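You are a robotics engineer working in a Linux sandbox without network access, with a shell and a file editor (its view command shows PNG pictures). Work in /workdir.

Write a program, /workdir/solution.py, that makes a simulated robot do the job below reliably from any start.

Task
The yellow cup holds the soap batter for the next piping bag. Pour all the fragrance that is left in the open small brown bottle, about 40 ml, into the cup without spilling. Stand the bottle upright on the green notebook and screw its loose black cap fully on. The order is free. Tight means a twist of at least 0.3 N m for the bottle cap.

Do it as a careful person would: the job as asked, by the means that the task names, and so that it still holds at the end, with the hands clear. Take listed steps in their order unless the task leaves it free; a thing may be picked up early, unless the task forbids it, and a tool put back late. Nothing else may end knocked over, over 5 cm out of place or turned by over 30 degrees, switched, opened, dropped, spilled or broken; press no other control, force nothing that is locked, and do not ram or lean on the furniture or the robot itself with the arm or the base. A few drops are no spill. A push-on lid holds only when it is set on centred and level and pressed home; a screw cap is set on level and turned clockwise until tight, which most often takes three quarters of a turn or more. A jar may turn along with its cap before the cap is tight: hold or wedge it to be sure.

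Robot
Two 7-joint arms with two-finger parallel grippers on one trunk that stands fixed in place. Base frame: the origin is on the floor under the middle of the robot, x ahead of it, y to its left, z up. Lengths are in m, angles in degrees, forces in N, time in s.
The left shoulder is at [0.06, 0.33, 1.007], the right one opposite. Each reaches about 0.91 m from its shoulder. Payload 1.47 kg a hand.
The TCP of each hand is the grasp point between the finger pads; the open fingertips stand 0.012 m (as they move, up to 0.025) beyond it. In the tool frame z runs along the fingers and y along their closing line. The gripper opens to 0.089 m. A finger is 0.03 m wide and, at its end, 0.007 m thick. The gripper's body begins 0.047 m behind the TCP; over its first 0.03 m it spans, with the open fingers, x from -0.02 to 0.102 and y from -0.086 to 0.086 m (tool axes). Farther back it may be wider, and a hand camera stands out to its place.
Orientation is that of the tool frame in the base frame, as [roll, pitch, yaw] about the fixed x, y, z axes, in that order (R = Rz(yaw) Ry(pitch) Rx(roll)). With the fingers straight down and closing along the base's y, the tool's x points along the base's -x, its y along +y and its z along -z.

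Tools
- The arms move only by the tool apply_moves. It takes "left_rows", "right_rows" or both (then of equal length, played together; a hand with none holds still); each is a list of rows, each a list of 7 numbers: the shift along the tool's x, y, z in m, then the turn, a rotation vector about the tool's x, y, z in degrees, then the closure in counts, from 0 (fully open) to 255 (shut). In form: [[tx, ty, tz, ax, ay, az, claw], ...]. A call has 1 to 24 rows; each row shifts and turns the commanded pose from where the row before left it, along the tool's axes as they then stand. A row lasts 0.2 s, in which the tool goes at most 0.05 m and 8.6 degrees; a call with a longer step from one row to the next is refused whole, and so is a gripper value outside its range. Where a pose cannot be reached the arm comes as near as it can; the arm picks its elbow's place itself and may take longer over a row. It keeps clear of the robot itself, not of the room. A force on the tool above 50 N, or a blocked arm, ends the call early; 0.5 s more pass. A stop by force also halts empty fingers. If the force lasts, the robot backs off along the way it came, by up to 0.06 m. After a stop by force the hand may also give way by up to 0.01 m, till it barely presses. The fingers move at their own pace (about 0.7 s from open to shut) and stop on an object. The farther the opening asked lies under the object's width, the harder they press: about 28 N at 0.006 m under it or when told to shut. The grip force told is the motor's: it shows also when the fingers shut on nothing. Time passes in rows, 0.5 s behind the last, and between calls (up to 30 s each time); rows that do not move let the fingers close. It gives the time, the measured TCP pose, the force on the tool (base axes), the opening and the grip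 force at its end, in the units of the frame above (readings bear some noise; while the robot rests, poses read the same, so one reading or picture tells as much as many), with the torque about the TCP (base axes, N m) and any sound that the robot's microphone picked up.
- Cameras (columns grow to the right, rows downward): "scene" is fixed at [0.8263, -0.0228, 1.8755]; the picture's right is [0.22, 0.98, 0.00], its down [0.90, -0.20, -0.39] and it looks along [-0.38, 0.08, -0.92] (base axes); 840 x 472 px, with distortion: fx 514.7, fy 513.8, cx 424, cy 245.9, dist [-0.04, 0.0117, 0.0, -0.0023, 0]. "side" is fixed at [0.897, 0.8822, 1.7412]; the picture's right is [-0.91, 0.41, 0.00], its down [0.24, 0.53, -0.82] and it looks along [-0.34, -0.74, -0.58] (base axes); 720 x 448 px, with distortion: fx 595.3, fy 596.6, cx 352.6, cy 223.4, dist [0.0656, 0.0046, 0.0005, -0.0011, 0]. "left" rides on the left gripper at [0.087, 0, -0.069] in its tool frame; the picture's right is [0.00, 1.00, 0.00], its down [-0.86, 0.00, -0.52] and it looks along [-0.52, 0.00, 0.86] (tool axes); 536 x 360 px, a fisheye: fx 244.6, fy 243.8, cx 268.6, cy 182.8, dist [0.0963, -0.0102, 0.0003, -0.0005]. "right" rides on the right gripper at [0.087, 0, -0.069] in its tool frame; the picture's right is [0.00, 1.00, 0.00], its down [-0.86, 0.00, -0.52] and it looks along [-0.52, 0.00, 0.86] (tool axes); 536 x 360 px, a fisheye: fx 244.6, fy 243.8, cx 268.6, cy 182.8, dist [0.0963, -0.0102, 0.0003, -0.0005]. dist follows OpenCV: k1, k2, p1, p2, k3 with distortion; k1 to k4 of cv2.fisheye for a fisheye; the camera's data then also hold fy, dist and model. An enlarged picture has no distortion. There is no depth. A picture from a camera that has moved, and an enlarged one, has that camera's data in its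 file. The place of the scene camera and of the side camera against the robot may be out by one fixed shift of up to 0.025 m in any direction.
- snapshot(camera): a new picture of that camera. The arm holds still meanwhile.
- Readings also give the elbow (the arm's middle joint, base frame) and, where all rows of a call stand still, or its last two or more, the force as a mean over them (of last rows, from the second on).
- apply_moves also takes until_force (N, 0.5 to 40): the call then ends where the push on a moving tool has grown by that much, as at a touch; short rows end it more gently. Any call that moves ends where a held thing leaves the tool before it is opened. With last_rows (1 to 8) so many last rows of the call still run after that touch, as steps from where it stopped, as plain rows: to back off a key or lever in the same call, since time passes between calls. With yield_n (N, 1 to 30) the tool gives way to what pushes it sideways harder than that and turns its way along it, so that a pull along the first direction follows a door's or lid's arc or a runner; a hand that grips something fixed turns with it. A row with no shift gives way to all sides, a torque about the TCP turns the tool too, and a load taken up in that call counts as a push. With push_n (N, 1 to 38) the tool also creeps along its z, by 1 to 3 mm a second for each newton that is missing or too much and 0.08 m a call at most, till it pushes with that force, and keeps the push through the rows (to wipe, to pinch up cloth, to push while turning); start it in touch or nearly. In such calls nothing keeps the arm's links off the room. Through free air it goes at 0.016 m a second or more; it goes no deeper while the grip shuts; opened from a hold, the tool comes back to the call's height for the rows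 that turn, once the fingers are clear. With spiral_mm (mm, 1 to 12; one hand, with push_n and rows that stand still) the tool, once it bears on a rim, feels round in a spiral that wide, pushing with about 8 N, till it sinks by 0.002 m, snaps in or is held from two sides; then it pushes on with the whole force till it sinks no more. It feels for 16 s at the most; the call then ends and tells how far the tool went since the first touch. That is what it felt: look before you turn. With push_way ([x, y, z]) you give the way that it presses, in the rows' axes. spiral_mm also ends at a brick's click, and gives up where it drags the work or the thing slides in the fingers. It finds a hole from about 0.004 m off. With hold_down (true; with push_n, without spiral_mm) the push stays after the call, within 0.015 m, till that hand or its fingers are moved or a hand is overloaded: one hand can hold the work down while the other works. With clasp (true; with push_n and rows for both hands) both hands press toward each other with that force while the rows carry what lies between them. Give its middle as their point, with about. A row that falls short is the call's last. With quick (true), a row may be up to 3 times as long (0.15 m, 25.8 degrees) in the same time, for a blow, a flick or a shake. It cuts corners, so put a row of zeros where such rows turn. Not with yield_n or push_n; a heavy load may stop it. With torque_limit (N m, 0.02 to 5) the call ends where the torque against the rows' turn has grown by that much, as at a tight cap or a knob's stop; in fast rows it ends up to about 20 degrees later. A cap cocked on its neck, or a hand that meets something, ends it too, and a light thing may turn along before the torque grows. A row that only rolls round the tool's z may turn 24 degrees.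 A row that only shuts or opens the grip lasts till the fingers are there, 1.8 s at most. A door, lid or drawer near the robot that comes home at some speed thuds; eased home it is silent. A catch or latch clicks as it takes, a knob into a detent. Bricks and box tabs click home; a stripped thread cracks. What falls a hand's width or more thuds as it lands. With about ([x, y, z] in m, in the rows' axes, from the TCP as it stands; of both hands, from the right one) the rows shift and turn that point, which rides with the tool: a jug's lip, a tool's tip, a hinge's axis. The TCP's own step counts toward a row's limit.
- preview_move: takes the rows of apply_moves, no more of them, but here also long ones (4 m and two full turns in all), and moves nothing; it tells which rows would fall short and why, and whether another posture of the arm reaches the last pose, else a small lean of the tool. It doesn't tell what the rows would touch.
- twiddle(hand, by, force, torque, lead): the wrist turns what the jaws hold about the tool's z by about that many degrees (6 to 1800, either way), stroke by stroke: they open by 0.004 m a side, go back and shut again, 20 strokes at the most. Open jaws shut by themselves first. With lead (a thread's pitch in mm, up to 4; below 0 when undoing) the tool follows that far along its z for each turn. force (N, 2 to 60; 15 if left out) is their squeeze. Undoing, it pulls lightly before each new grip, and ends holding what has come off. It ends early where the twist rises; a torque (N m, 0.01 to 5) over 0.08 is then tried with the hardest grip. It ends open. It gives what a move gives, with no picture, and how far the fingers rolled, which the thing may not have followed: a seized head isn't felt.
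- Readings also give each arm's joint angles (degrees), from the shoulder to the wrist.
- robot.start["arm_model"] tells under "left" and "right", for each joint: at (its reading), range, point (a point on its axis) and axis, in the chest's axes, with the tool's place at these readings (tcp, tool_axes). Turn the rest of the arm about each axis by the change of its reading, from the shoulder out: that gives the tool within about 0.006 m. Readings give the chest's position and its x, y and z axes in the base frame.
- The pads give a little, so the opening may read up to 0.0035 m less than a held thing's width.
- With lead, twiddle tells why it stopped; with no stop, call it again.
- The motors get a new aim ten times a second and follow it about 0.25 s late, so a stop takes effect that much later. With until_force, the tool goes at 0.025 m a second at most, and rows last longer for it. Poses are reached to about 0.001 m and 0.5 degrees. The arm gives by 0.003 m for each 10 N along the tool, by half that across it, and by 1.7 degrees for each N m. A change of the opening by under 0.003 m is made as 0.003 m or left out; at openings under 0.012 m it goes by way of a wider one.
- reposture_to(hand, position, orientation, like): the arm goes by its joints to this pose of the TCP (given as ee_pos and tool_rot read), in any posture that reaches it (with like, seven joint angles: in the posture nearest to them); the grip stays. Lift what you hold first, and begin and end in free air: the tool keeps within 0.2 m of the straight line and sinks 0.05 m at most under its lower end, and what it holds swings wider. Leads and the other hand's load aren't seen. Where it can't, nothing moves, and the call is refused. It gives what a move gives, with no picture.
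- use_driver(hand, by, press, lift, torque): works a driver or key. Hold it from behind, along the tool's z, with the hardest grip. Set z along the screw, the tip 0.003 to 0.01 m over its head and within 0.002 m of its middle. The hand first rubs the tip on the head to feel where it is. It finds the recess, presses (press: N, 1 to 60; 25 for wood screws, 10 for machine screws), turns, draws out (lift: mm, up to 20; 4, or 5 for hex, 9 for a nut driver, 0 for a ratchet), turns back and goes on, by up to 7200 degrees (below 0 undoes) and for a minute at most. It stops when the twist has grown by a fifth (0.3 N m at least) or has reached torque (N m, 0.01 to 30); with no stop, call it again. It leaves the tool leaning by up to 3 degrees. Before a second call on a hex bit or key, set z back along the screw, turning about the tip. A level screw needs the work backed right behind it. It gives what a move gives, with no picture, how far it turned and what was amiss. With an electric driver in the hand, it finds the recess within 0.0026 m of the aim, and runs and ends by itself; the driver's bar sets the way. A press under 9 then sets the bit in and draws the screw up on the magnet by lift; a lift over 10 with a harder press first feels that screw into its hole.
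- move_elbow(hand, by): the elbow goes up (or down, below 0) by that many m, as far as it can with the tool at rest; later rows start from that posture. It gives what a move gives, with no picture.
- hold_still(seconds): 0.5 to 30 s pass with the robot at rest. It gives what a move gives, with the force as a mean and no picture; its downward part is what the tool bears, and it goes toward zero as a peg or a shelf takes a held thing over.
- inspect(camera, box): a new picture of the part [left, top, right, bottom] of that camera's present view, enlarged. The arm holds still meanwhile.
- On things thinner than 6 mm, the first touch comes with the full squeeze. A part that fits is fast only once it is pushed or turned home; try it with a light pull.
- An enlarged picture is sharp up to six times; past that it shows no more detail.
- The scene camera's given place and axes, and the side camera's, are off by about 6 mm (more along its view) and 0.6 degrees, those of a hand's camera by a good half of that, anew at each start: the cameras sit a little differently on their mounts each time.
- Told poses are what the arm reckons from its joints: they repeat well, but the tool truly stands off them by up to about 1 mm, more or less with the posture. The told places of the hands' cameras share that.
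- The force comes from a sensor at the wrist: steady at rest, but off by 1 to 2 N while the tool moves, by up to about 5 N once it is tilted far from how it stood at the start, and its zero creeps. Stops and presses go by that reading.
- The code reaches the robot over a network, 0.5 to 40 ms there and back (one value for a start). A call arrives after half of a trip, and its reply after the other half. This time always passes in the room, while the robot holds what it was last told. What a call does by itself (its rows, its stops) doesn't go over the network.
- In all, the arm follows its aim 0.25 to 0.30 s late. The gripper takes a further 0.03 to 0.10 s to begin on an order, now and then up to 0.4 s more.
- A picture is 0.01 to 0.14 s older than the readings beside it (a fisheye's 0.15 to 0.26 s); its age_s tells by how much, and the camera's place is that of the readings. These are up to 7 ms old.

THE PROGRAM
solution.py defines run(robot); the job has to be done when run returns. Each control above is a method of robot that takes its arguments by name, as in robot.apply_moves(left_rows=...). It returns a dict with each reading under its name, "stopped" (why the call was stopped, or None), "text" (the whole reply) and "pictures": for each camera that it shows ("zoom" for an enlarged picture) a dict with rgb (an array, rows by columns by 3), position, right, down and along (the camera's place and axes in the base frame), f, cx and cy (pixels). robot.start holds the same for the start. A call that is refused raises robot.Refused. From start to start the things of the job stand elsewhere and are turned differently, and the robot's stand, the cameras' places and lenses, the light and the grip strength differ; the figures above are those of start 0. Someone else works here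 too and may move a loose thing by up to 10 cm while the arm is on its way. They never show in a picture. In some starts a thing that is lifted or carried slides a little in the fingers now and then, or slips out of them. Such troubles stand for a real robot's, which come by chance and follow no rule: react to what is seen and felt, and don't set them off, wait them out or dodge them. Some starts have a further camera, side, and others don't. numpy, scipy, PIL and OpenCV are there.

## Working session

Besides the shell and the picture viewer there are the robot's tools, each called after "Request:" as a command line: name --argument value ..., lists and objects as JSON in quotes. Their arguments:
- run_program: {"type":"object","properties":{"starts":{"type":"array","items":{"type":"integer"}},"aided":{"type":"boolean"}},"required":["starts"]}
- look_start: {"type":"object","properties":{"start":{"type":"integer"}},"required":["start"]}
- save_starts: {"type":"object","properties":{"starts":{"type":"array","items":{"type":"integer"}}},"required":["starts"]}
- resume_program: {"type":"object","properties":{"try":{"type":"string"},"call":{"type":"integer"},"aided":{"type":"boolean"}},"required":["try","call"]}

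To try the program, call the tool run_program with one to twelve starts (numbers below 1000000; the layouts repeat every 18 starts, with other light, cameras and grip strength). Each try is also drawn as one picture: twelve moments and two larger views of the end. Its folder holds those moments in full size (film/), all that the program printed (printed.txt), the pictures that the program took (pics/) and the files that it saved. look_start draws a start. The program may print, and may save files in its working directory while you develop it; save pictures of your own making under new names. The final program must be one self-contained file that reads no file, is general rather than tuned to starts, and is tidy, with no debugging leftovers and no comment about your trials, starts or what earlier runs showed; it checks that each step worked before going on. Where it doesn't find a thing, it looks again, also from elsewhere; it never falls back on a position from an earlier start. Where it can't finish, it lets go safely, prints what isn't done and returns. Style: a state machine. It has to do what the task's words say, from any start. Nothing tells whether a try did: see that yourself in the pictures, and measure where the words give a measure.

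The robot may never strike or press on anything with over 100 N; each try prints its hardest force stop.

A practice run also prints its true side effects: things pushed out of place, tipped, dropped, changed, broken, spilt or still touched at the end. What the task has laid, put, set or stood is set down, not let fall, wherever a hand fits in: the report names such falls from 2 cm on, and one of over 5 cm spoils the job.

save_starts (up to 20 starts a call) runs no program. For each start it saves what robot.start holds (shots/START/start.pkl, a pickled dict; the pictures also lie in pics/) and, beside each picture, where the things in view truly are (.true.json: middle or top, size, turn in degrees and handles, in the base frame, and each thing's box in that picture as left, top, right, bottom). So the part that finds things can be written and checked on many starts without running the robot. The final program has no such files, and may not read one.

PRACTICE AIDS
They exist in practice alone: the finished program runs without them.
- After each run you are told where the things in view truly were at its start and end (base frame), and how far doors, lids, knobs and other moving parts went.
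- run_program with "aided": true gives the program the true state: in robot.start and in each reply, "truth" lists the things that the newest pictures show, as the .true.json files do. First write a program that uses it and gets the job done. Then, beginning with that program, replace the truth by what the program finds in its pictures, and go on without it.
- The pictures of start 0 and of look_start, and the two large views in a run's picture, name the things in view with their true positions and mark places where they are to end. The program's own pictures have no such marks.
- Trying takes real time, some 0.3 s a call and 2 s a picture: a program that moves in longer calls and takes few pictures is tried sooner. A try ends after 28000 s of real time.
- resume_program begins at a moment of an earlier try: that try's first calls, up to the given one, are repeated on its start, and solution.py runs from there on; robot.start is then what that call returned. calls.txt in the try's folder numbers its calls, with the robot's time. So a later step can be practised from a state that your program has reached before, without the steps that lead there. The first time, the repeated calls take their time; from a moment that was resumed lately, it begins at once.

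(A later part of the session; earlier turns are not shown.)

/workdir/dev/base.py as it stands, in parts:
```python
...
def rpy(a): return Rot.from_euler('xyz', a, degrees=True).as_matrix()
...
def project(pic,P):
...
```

View /workdir/m0.png

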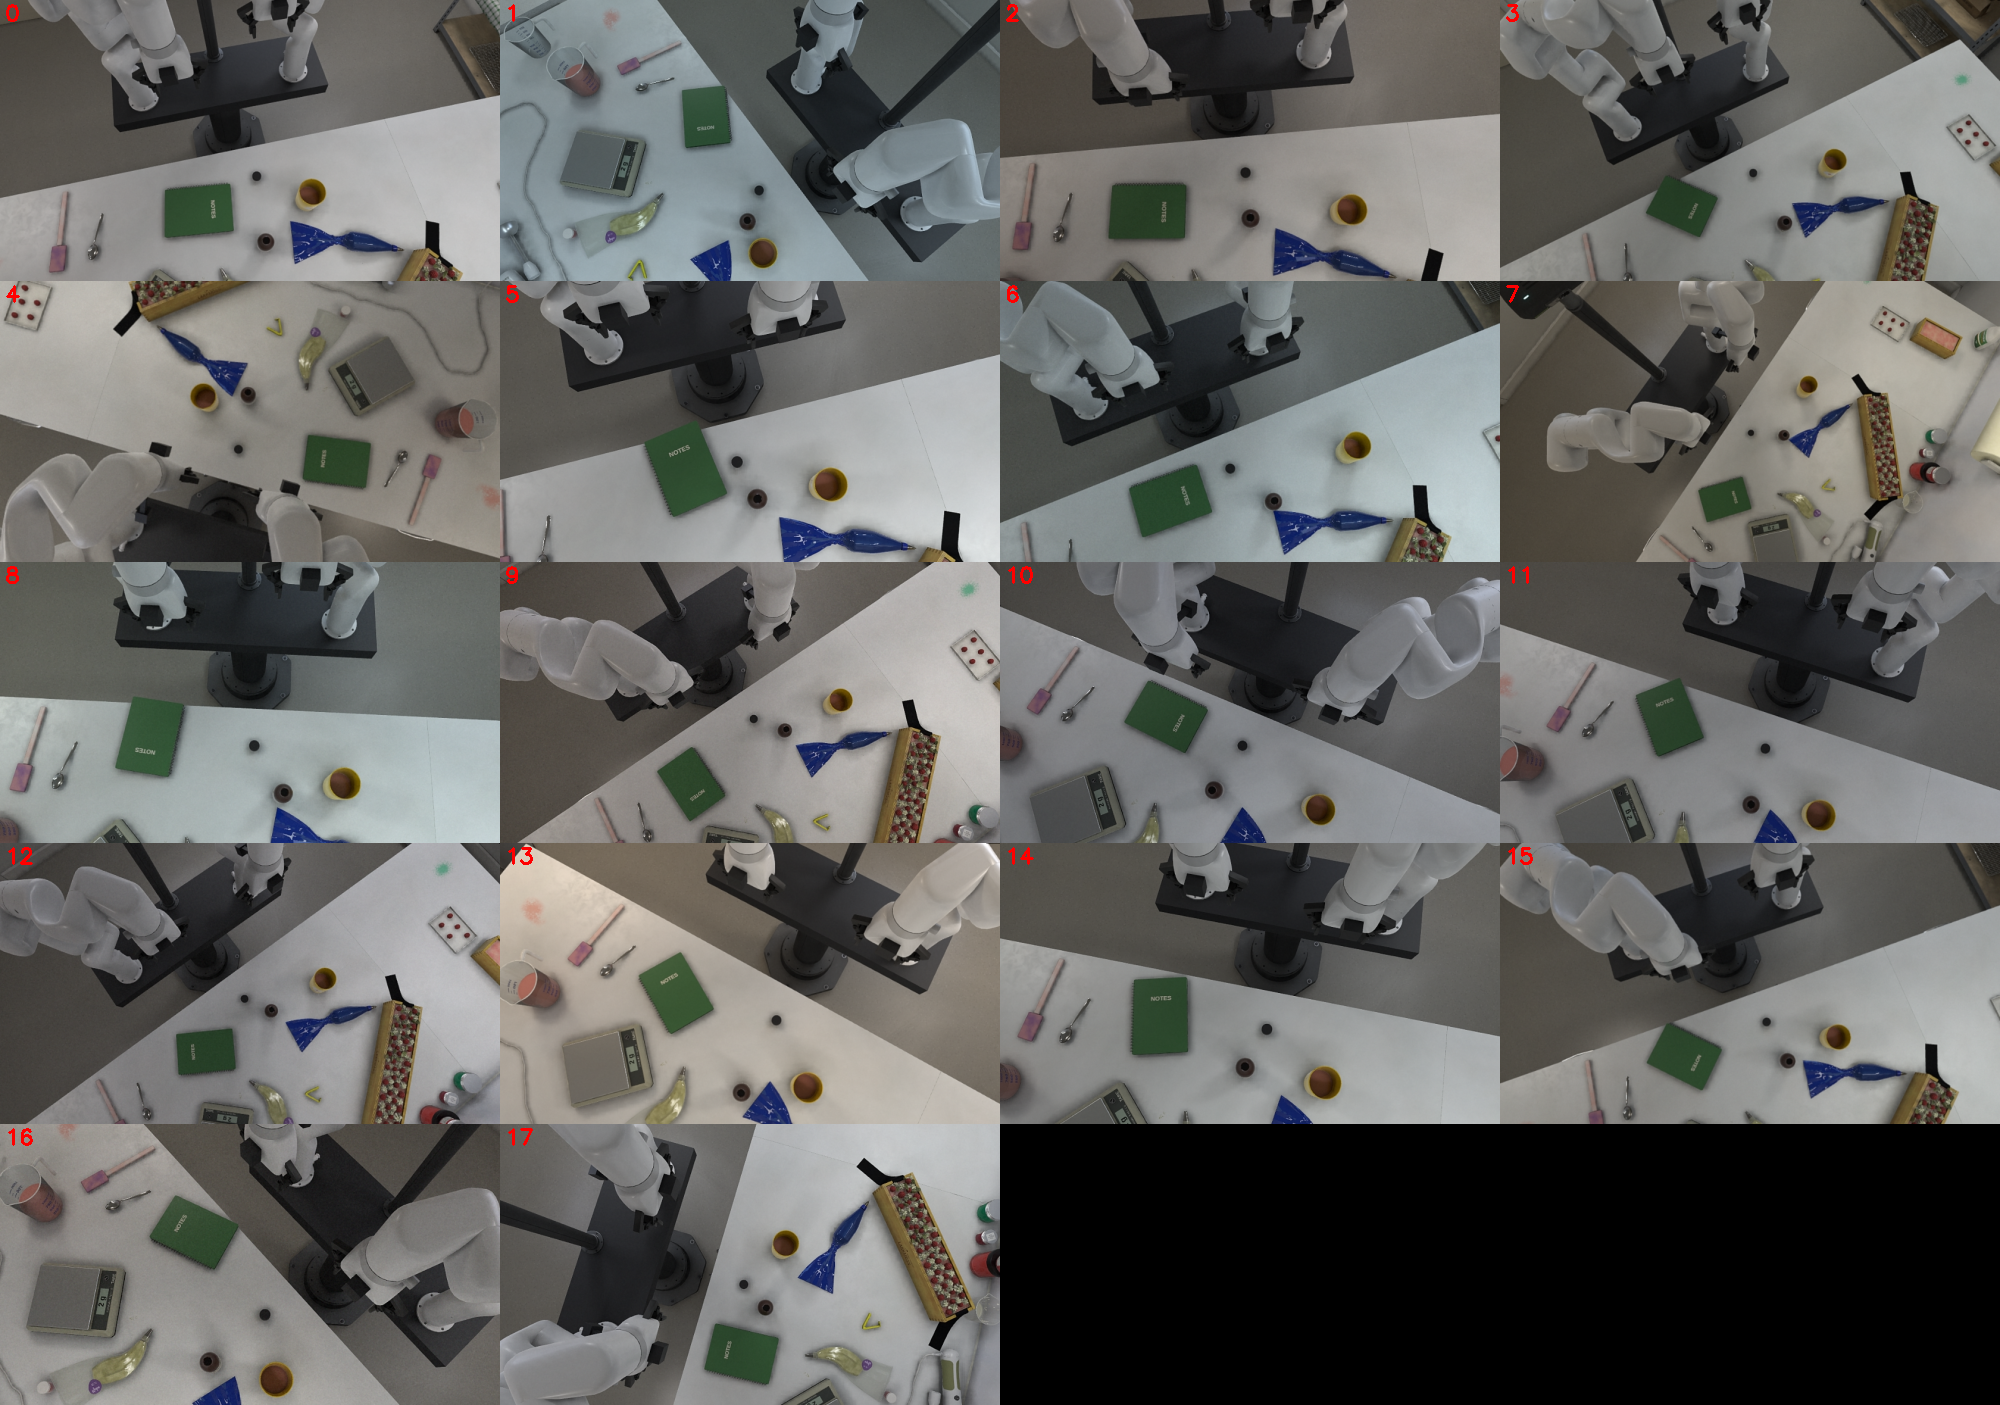

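```bash
cd /workdir; python - <<'E'
import cv2,numpy as np,glob
fs=sorted(glob.glob('runs/007_start0/pics/*_left.png'))
fs=[fs[i] for i in (1,2,3,6,9,12)]+sorted(glob.glob('runs/009_start2/pics/*_left.png'))[1:]+sorted(glob.glob('runs/009_start2/pics/*_right.png'))[1:]
print(fs)
ims=[cv2.imread(f) for f in fs][:16]
while len(ims)%4: ims.append(ims[0]*0)
cv2.imwrite('m0.png',np.vstack([np.hstack(ims[i:i+4]) for i in range(0,len(ims),4)]))
E
cat runs/007_start0/pics/009_left.json; cat dev/t4.py
```

```text
['runs/007_start0/pics/009_left.png', 'runs/007_start0/pics/015_left.png', 'runs/007_start0/pics/020_left.png', 'runs/007_start0/pics/034_left.png', 'runs/007_start0/pics/048_left.png', 'runs/007_start0/pics/062_left.png', 'runs/009_start2/pics/029_left.png', 'runs/009_start2/pics/031_left.png', 'runs/009_start2/pics/033_left.png', 'runs/009_start2/pics/039_left.png', 'runs/009_start2/pics/043_left.png', 'runs/009_start2/pics/003_right.png', 'runs/009_start2/pics/013_right.png', 'runs/009_start2/pics/015_right.png', 'runs/009_start2/pics/022_right.png', 'runs/009_start2/pics/044_right.png']
{"position": [0.7141, 0.0274, 1.051], "right": [0.0022, -1.0, -0.0028], "down": [-0.7234, 0.0003, -0.6904], "along": [0.6905, 0.0035, -0.7234], "f": 244.6, "cx": 268.6, "cy": 182.8, "fy": 243.8, "dist": [0.0963, -0.0102, 0.0003, -0.0005], "model": "fisheye", "age_s": 0.228}def run(robot):
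    b=Bot(robot); st=robot.start
    b.call('reposture_to',hand='right',position=[0.36,-0.33,1.2],orientation=[180,0,180])
    yaw=15; Z=rotvec([0,0,yaw]); a=Z[:,0]; l=Z[:,1]
    for k in range(3):
        o=b.call('snapshot',camera='scene')
        B=np.array(truth(o,'fragrance bottle')['centre']); C=np.array(truth(o,'plastic cup')['centre']); print(truth(o,'fragrance bottle'),C)
        B[2]=0.9; C[2]=1.018
        R=side_rot(0,15); g=B+[0,0,0.05]-0.004*R[:,2]
        pre=g-np.array([0.07,0,0])
        if k==0: b.call('reposture_to',hand='left',position=(pre+[0,0,0.13]).tolist(),orientation=to_rpy(R),like=[30,10,10,115,-110,30,120]); b.show('left')
        b.go('left',pre,R,step=0.025); b.show('left')
        b.go('left',g,R,step=0.012); b.show('left')
        b.grip('left',255); b.show('left','grip')
        p0,R0=b.pose('left')
        b.keep(b.call('snapshot',camera='left'),'held')
        lip0=np.array([0,-0.011,0.112])-(p0-B)
        def pose(t,dz):
            T=Z@rotvec([t,0,0]); lip=C+0.010*l-0.005*a+[0,0,dz]
            return lip-T@lip0,T@R0
        way=[(g+[0,0,0.02],R),(np.array([0.52,0.03,0.97]),R)]
        o=b.play('left',b.rows('left',way,step=0.02)); b.show('left')
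        if o['stopped']:
            b.grip('left',0); b.go('left',b.pose('left')[0]-[0.15,0,0]); continue
        way=[(np.array([0.52,0.03,1.1]),R),pose(0,0.15)]
        o=b.play('left',b.rows('left',way,step=0.02)); b.show('left')
        break
    ts=[0,30,50,65,80,90,110,130,150,165]; dz=[0.15,0.125,0.085,0.055,0.04,0.035,0.035,0.045,0.055,0.06]
    last=0
    zoom(b,'scene',C,40,'zs')
    for t in (30,60,75,82,88,94,100,110,120,130,140,150,160):
        b.play('left',b.rows('left',[pose(x,np.interp(x,ts,dz)) for x in np.linspace(last,t,4)[1:]],turn=3)); last=t; b.show('left',t)
        b.keep(b.call('snapshot',camera='left'),'p%d'%t)
        zoom(b,'side',C+[0,0,0.02],50,'z%d'%t)
        o=b.call('hold_still',seconds=1.5); print(o['left_contact_force'],[k for k in o if 'sound' in k or 'heard' in k])
    b.play('left',b.rows('left',[pose(x,np.interp(x,ts,dz)) for x in np.linspace(last,0,17)[1:]],turn=6)); b.show('left')
    b.keep(b.call('snapshot',camera='left'),'pend')
    for i in range(3): o=b.call('hold_still',seconds=4); print(o['left_contact_force'],o['left_moment'])
    S=np.array([0.62,0.0,0.9])
    Rs=rotvec([0,0,-15]); p=S+Rs@(p0-B)
    b.go('left',p+[0,0,0.15],Rs@R0); b.show('left')
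    b.go('left',p+[0,0,0.012],Rs@R0,step=0.025); b.show('left')
    zoom(b,'scene',C,40,'zs')
```

View /workdir/m0.png

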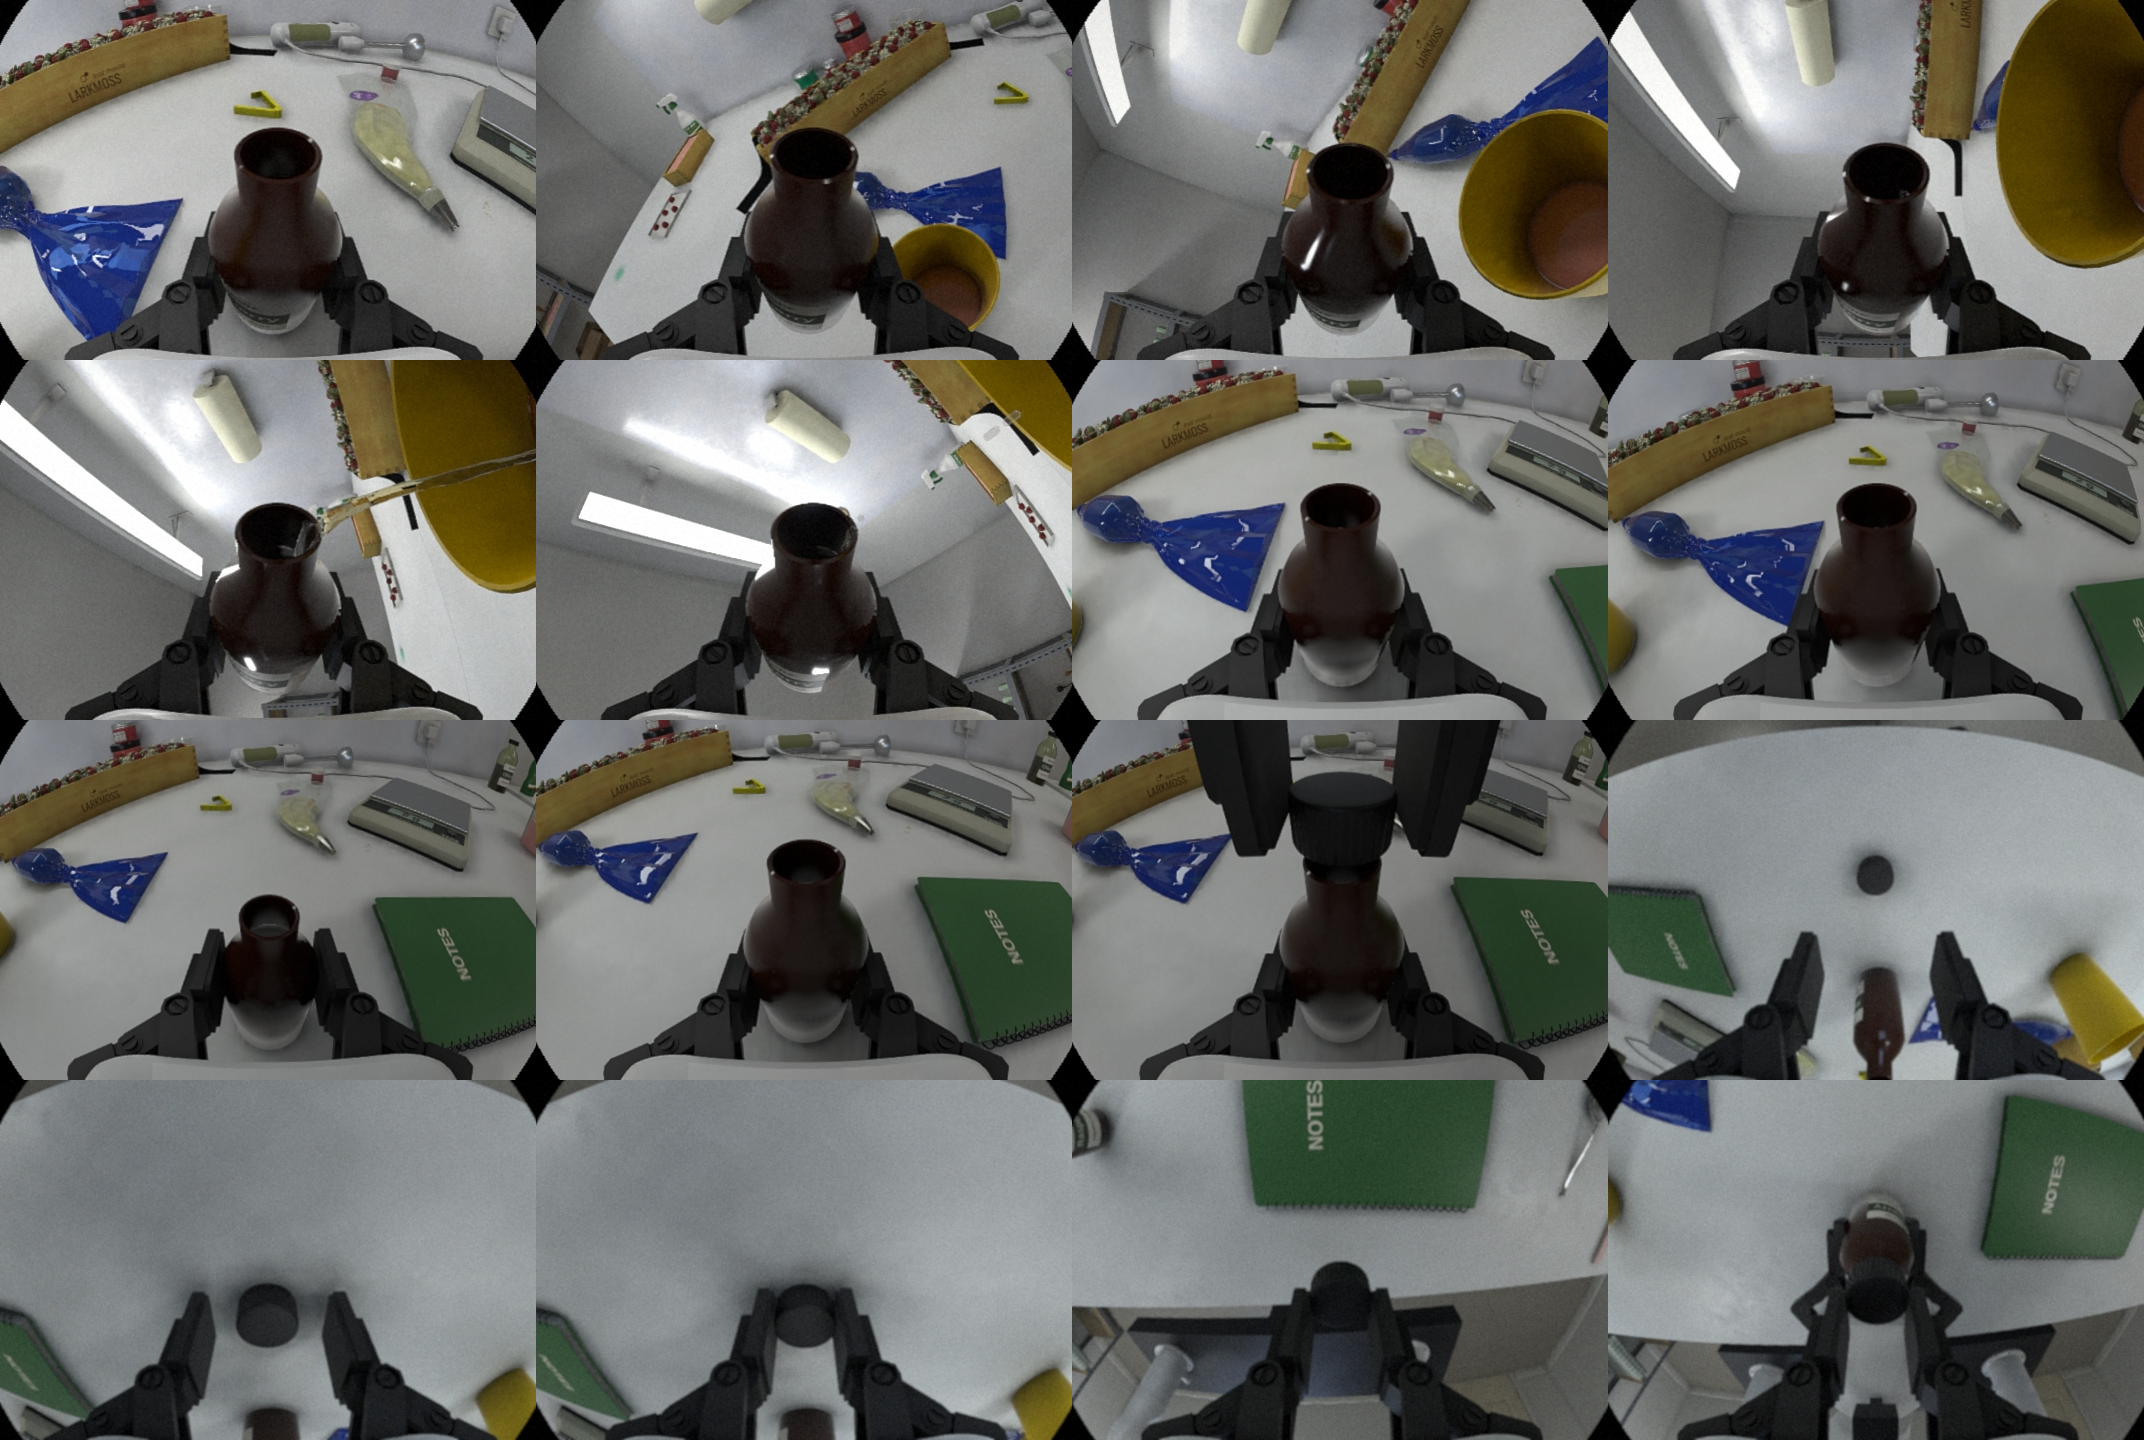

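```bash
cd /workdir; python - <<'E'
import cv2,numpy as np,glob
ims=[]
for s in (0,1,4,7,13,17):
  for h in ('left','right'):
    im=cv2.imread(f'shots/{s}/pics/000_{h}.png'); ims.append(im)
cv2.imwrite('m0.png',np.vstack([np.hstack(ims[i:i+4]) for i in range(0,12,4)]))
fs=sorted(glob.glob('runs/002_start0/pics/*.png')); print(fs)
E
cat dev/t1.py
```

```text
['runs/002_start0/pics/000_left.png', 'runs/002_start0/pics/000_right.png', 'runs/002_start0/pics/000_scene.png', 'runs/002_start0/pics/000_side.png', 'runs/002_start0/pics/005_side.png', 'runs/002_start0/pics/007_side.png', 'runs/002_start0/pics/010_side.png', 'runs/002_start0/pics/013_side.png', 'runs/002_start0/pics/015_right.png', 'runs/002_start0/pics/017_right.png', 'runs/002_start0/pics/019_right.png', 'runs/002_start0/pics/021_right.png', 'runs/002_start0/pics/023_right.png', 'runs/002_start0/pics/026_right.png', 'runs/002_start0/pics/028_right.png', 'runs/002_start0/pics/030_right.png', 'runs/002_start0/pics/032_right.png', 'runs/002_start0/pics/033_zoom.png']
def run(robot):
    b=Bot(robot)
    print(os.getcwd(), os.listdir('.'))
    print(robot.start.get('truth'))
    print([a for a in dir(robot) if not a.startswith('_')])
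    o=b.go('left',[0.5,0.25,1.25]); print(o['text']); print(o.keys(), list(o.get('pictures',{})))
    for yaw in (24.4,114.4):
        b.go('left',[0.6,0.3,1.22],down_rot(yaw)); b.show('left')
        for c in (0,170):
            b.grip('left',c); b.show('left')
            o=b.call('snapshot',camera='side'); b.keep(o,'side')
            print(o['text'])
    for c in (0,40,80,120,160,200,240,255,0):
        b.grip('right',c); b.show('right',c)
        o=b.call('snapshot',camera='right'); b.keep(o,'r%d'%c)
    o=b.call('inspect',camera='right',box=[200,150,300,250]); print(o['text'],{k:(v.shape if k=='rgb' else v) for k,v in o['pictures']['zoom'].items()})
    o=b.call('preview_move',right_rows=[[0,0,0.1,0,0,0,0],[-0.8,0,0,0,0,0,0]]); print(o)
```

View /workdir/m0.png

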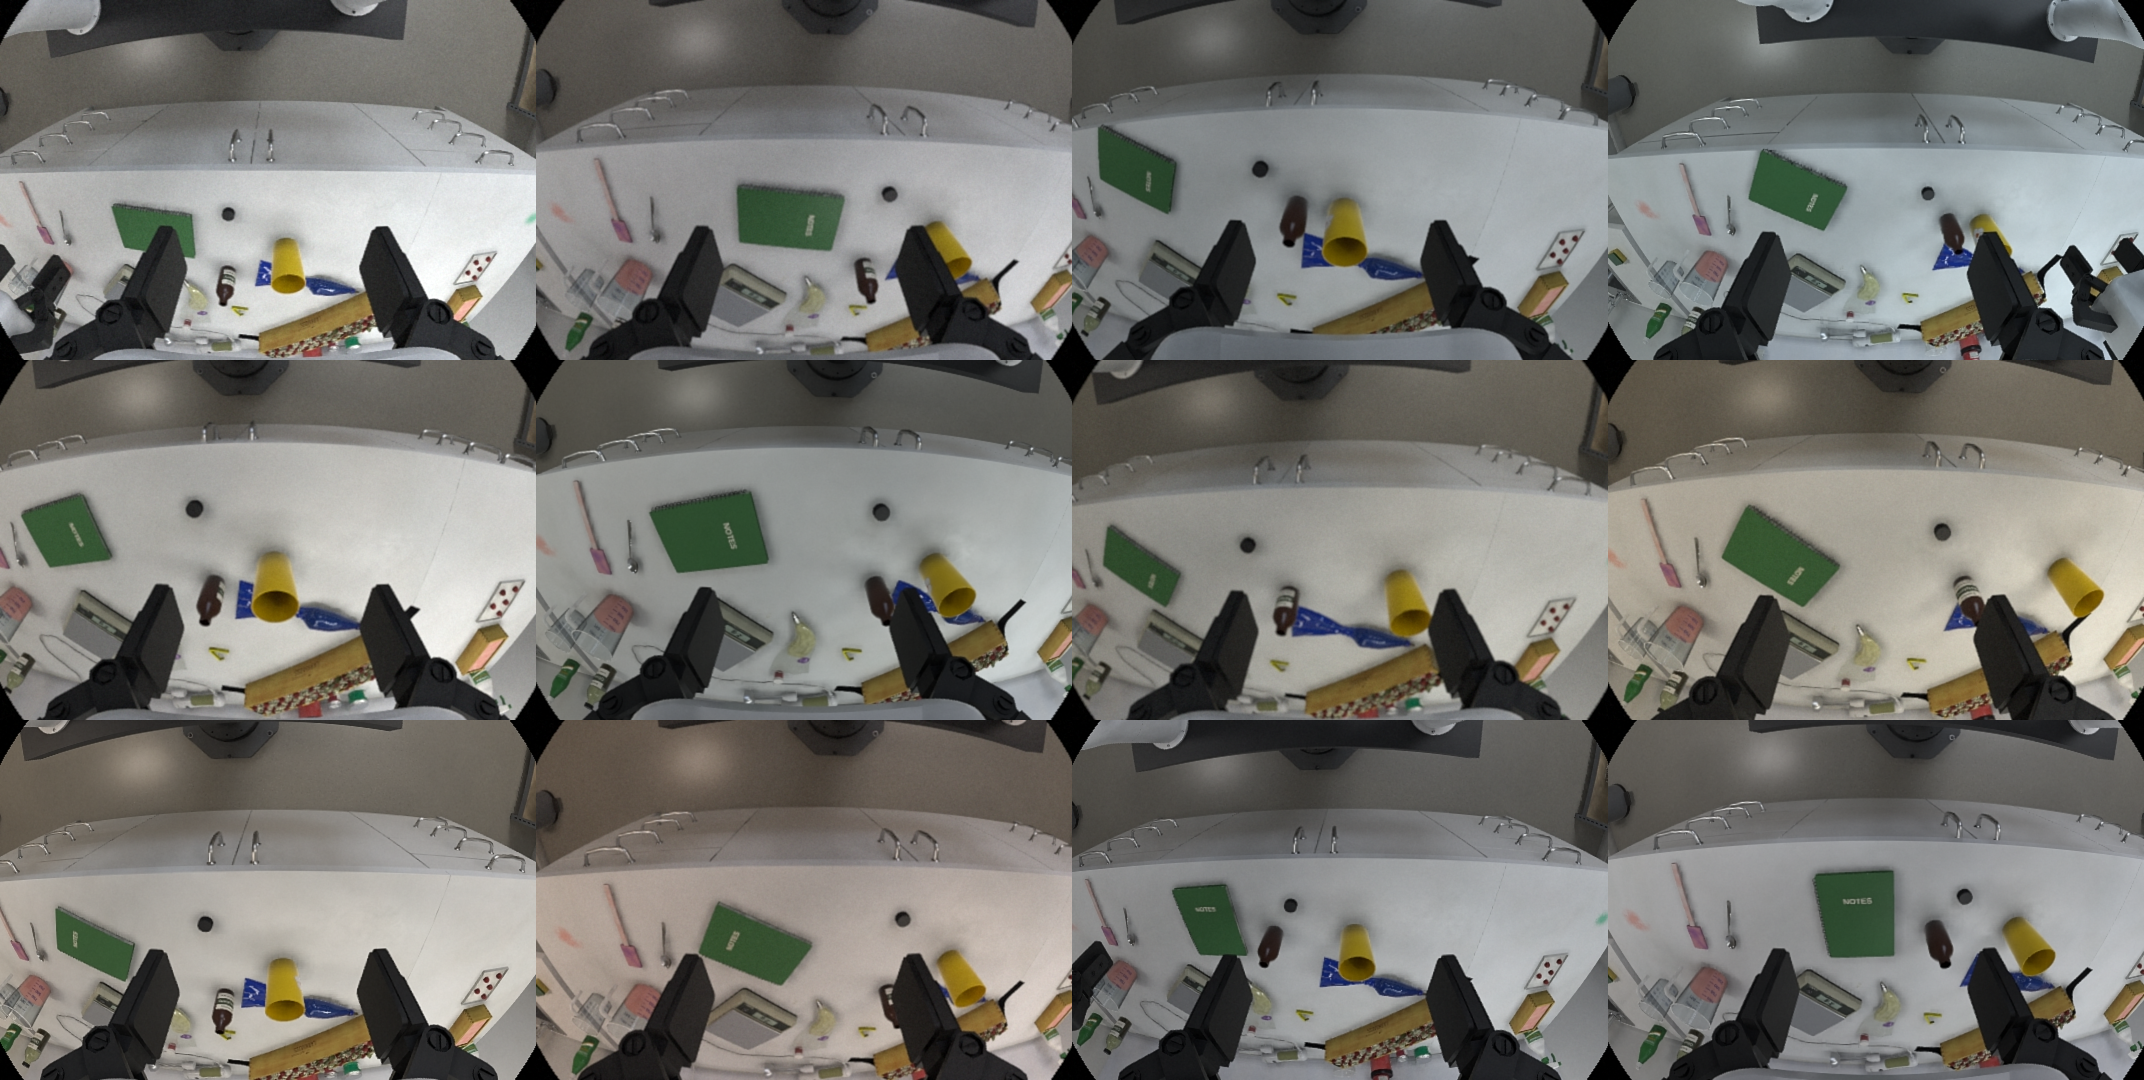

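```bash
cd /workdir/dev; cat > f1.py <<'E'
from base import *
ims=[]
for s in range(18):
    d=pickle.load(open(f'../shots/{s}/start.pkl','rb'))
    for h in ('left','right'):
        pic=d['pictures'][h]; p=np.array(d[h+'_ee_pos']);R=rpy(d[h+'_tool_rot'])
        c=R.T@(pic['position']-p); A=np.array([pic['right'],pic['down'],pic['along']])@R
        if s<6: print(s,h,c,A[2],A[0],pic['f'],pic['cx'],pic['cy'],pic['dist'],d[h+'_gripper_width'])
        if (s,h) in ((4,'left'),(17,'right')):
            k=5; im=pic['rgb'][:,:,::-1]; im=np.clip(255*(im/255.)**0.5,0,255).astype(np.uint8)
            im=cv2.resize(im,None,fx=k,fy=k,interpolation=cv2.INTER_CUBIC)
            for sg in (-1,1):
                w=0.0444
                for P in ([[.015,w,-.025],[.015,w,.012],[-.015,w,.012],[-.015,w,-.025]],[[.015,w,.012],[.015,w+.007,.012],[.015,w+.015,-.025]]):
                    P=np.array(P)*[1,sg,1]; u=project(pic,p+P@R.T)
                    cv2.polylines(im,[np.int32((u+0.5)*k)],False,(0,0,255),1)
            ims.append(im[200*k:,70*k:470*k])
cv2.imwrite('../m0.png',np.vstack(ims))
E
python f1.py
```

```text
0 left [ 0.0878 -0.0003 -0.069 ] [-0.5177  0.0001  0.8556] [-0.0007  1.     -0.0006] 244.6 268.6 182.8 [ 0.0963 -0.0102  0.0003 -0.0005] 0.0888
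0 right [ 0.0881 -0.0006 -0.069 ] [-0.5173 -0.0014  0.8558] [-0.002   1.      0.0005] 244.6 268.6 182.8 [ 0.0963 -0.0102  0.0003 -0.0005] 0.0888
1 left [ 0.0859 -0.0004 -0.069 ] [-0.5164 -0.0019  0.8564] [-0.0016  1.      0.0013] 244.6 268.6 182.8 [ 0.0963 -0.0102  0.0003 -0.0005] 0.089
1 right [ 0.0856  0.     -0.0693] [-0.5173 -0.0011  0.8558] [-0.0009  1.      0.0008] 244.6 268.6 182.8 [ 0.0963 -0.0102  0.0003 -0.0005] 0.089
2 left [ 0.0858 -0.0005 -0.0692] [-0.5173  0.0002  0.8558] [-0.0006  1.     -0.0006] 244.6 268.6 182.8 [ 0.0963 -0.0102  0.0003 -0.0005] 0.0887
2 right [ 0.0851 -0.     -0.0691] [-0.5164 -0.0006  0.8564] [-0.0005  1.      0.0003] 244.6 268.6 182.8 [ 0.0963 -0.0102  0.0003 -0.0005] 0.0887
3 left [ 0.0857  0.0009 -0.0692] [-0.5173  0.0004  0.8558] [-0.0005  1.     -0.0008] 244.6 268.6 182.8 [ 0.0963 -0.0102  0.0003 -0.0005] 0.0888
3 right [ 0.0864  0.0013 -0.0687] [-0.5186  0.0013  0.855 ] [ 0.0009  1.     -0.0011] 244.6 268.6 182.8 [ 0.0963 -0.0102  0.0003 -0.0005] 0.0888
4 left [ 0.0873  0.0007 -0.0689] [-0.5174  0.001   0.8558] [-0.0006  1.     -0.0014] 244.6 268.6 182.8 [ 0.0963 -0.0102  0.0003 -0.0005] 0.0887
4 right [ 0.088   0.0009 -0.0689] [-0.5175  0.0002  0.8557] [-0.0005  1.     -0.0006] 244.6 268.6 182.8 [ 0.0963 -0.0102  0.0003 -0.0005] 0.0887
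5 left [ 0.087   0.0004 -0.0691] [-0.5161  0.0017  0.8566] [ 0.0006  1.     -0.0016] 244.6 268.6 182.8 [ 0.0963 -0.0102  0.0003 -0.0005] 0.0888
5 right [ 0.0876  0.0007 -0.069 ] [-0.5169  0.0016  0.856 ] [ 0.0002  1.     -0.0018] 244.6 268.6 182.8 [ 0.0963 -0.0102  0.0003 -0.0005] 0.0888
```

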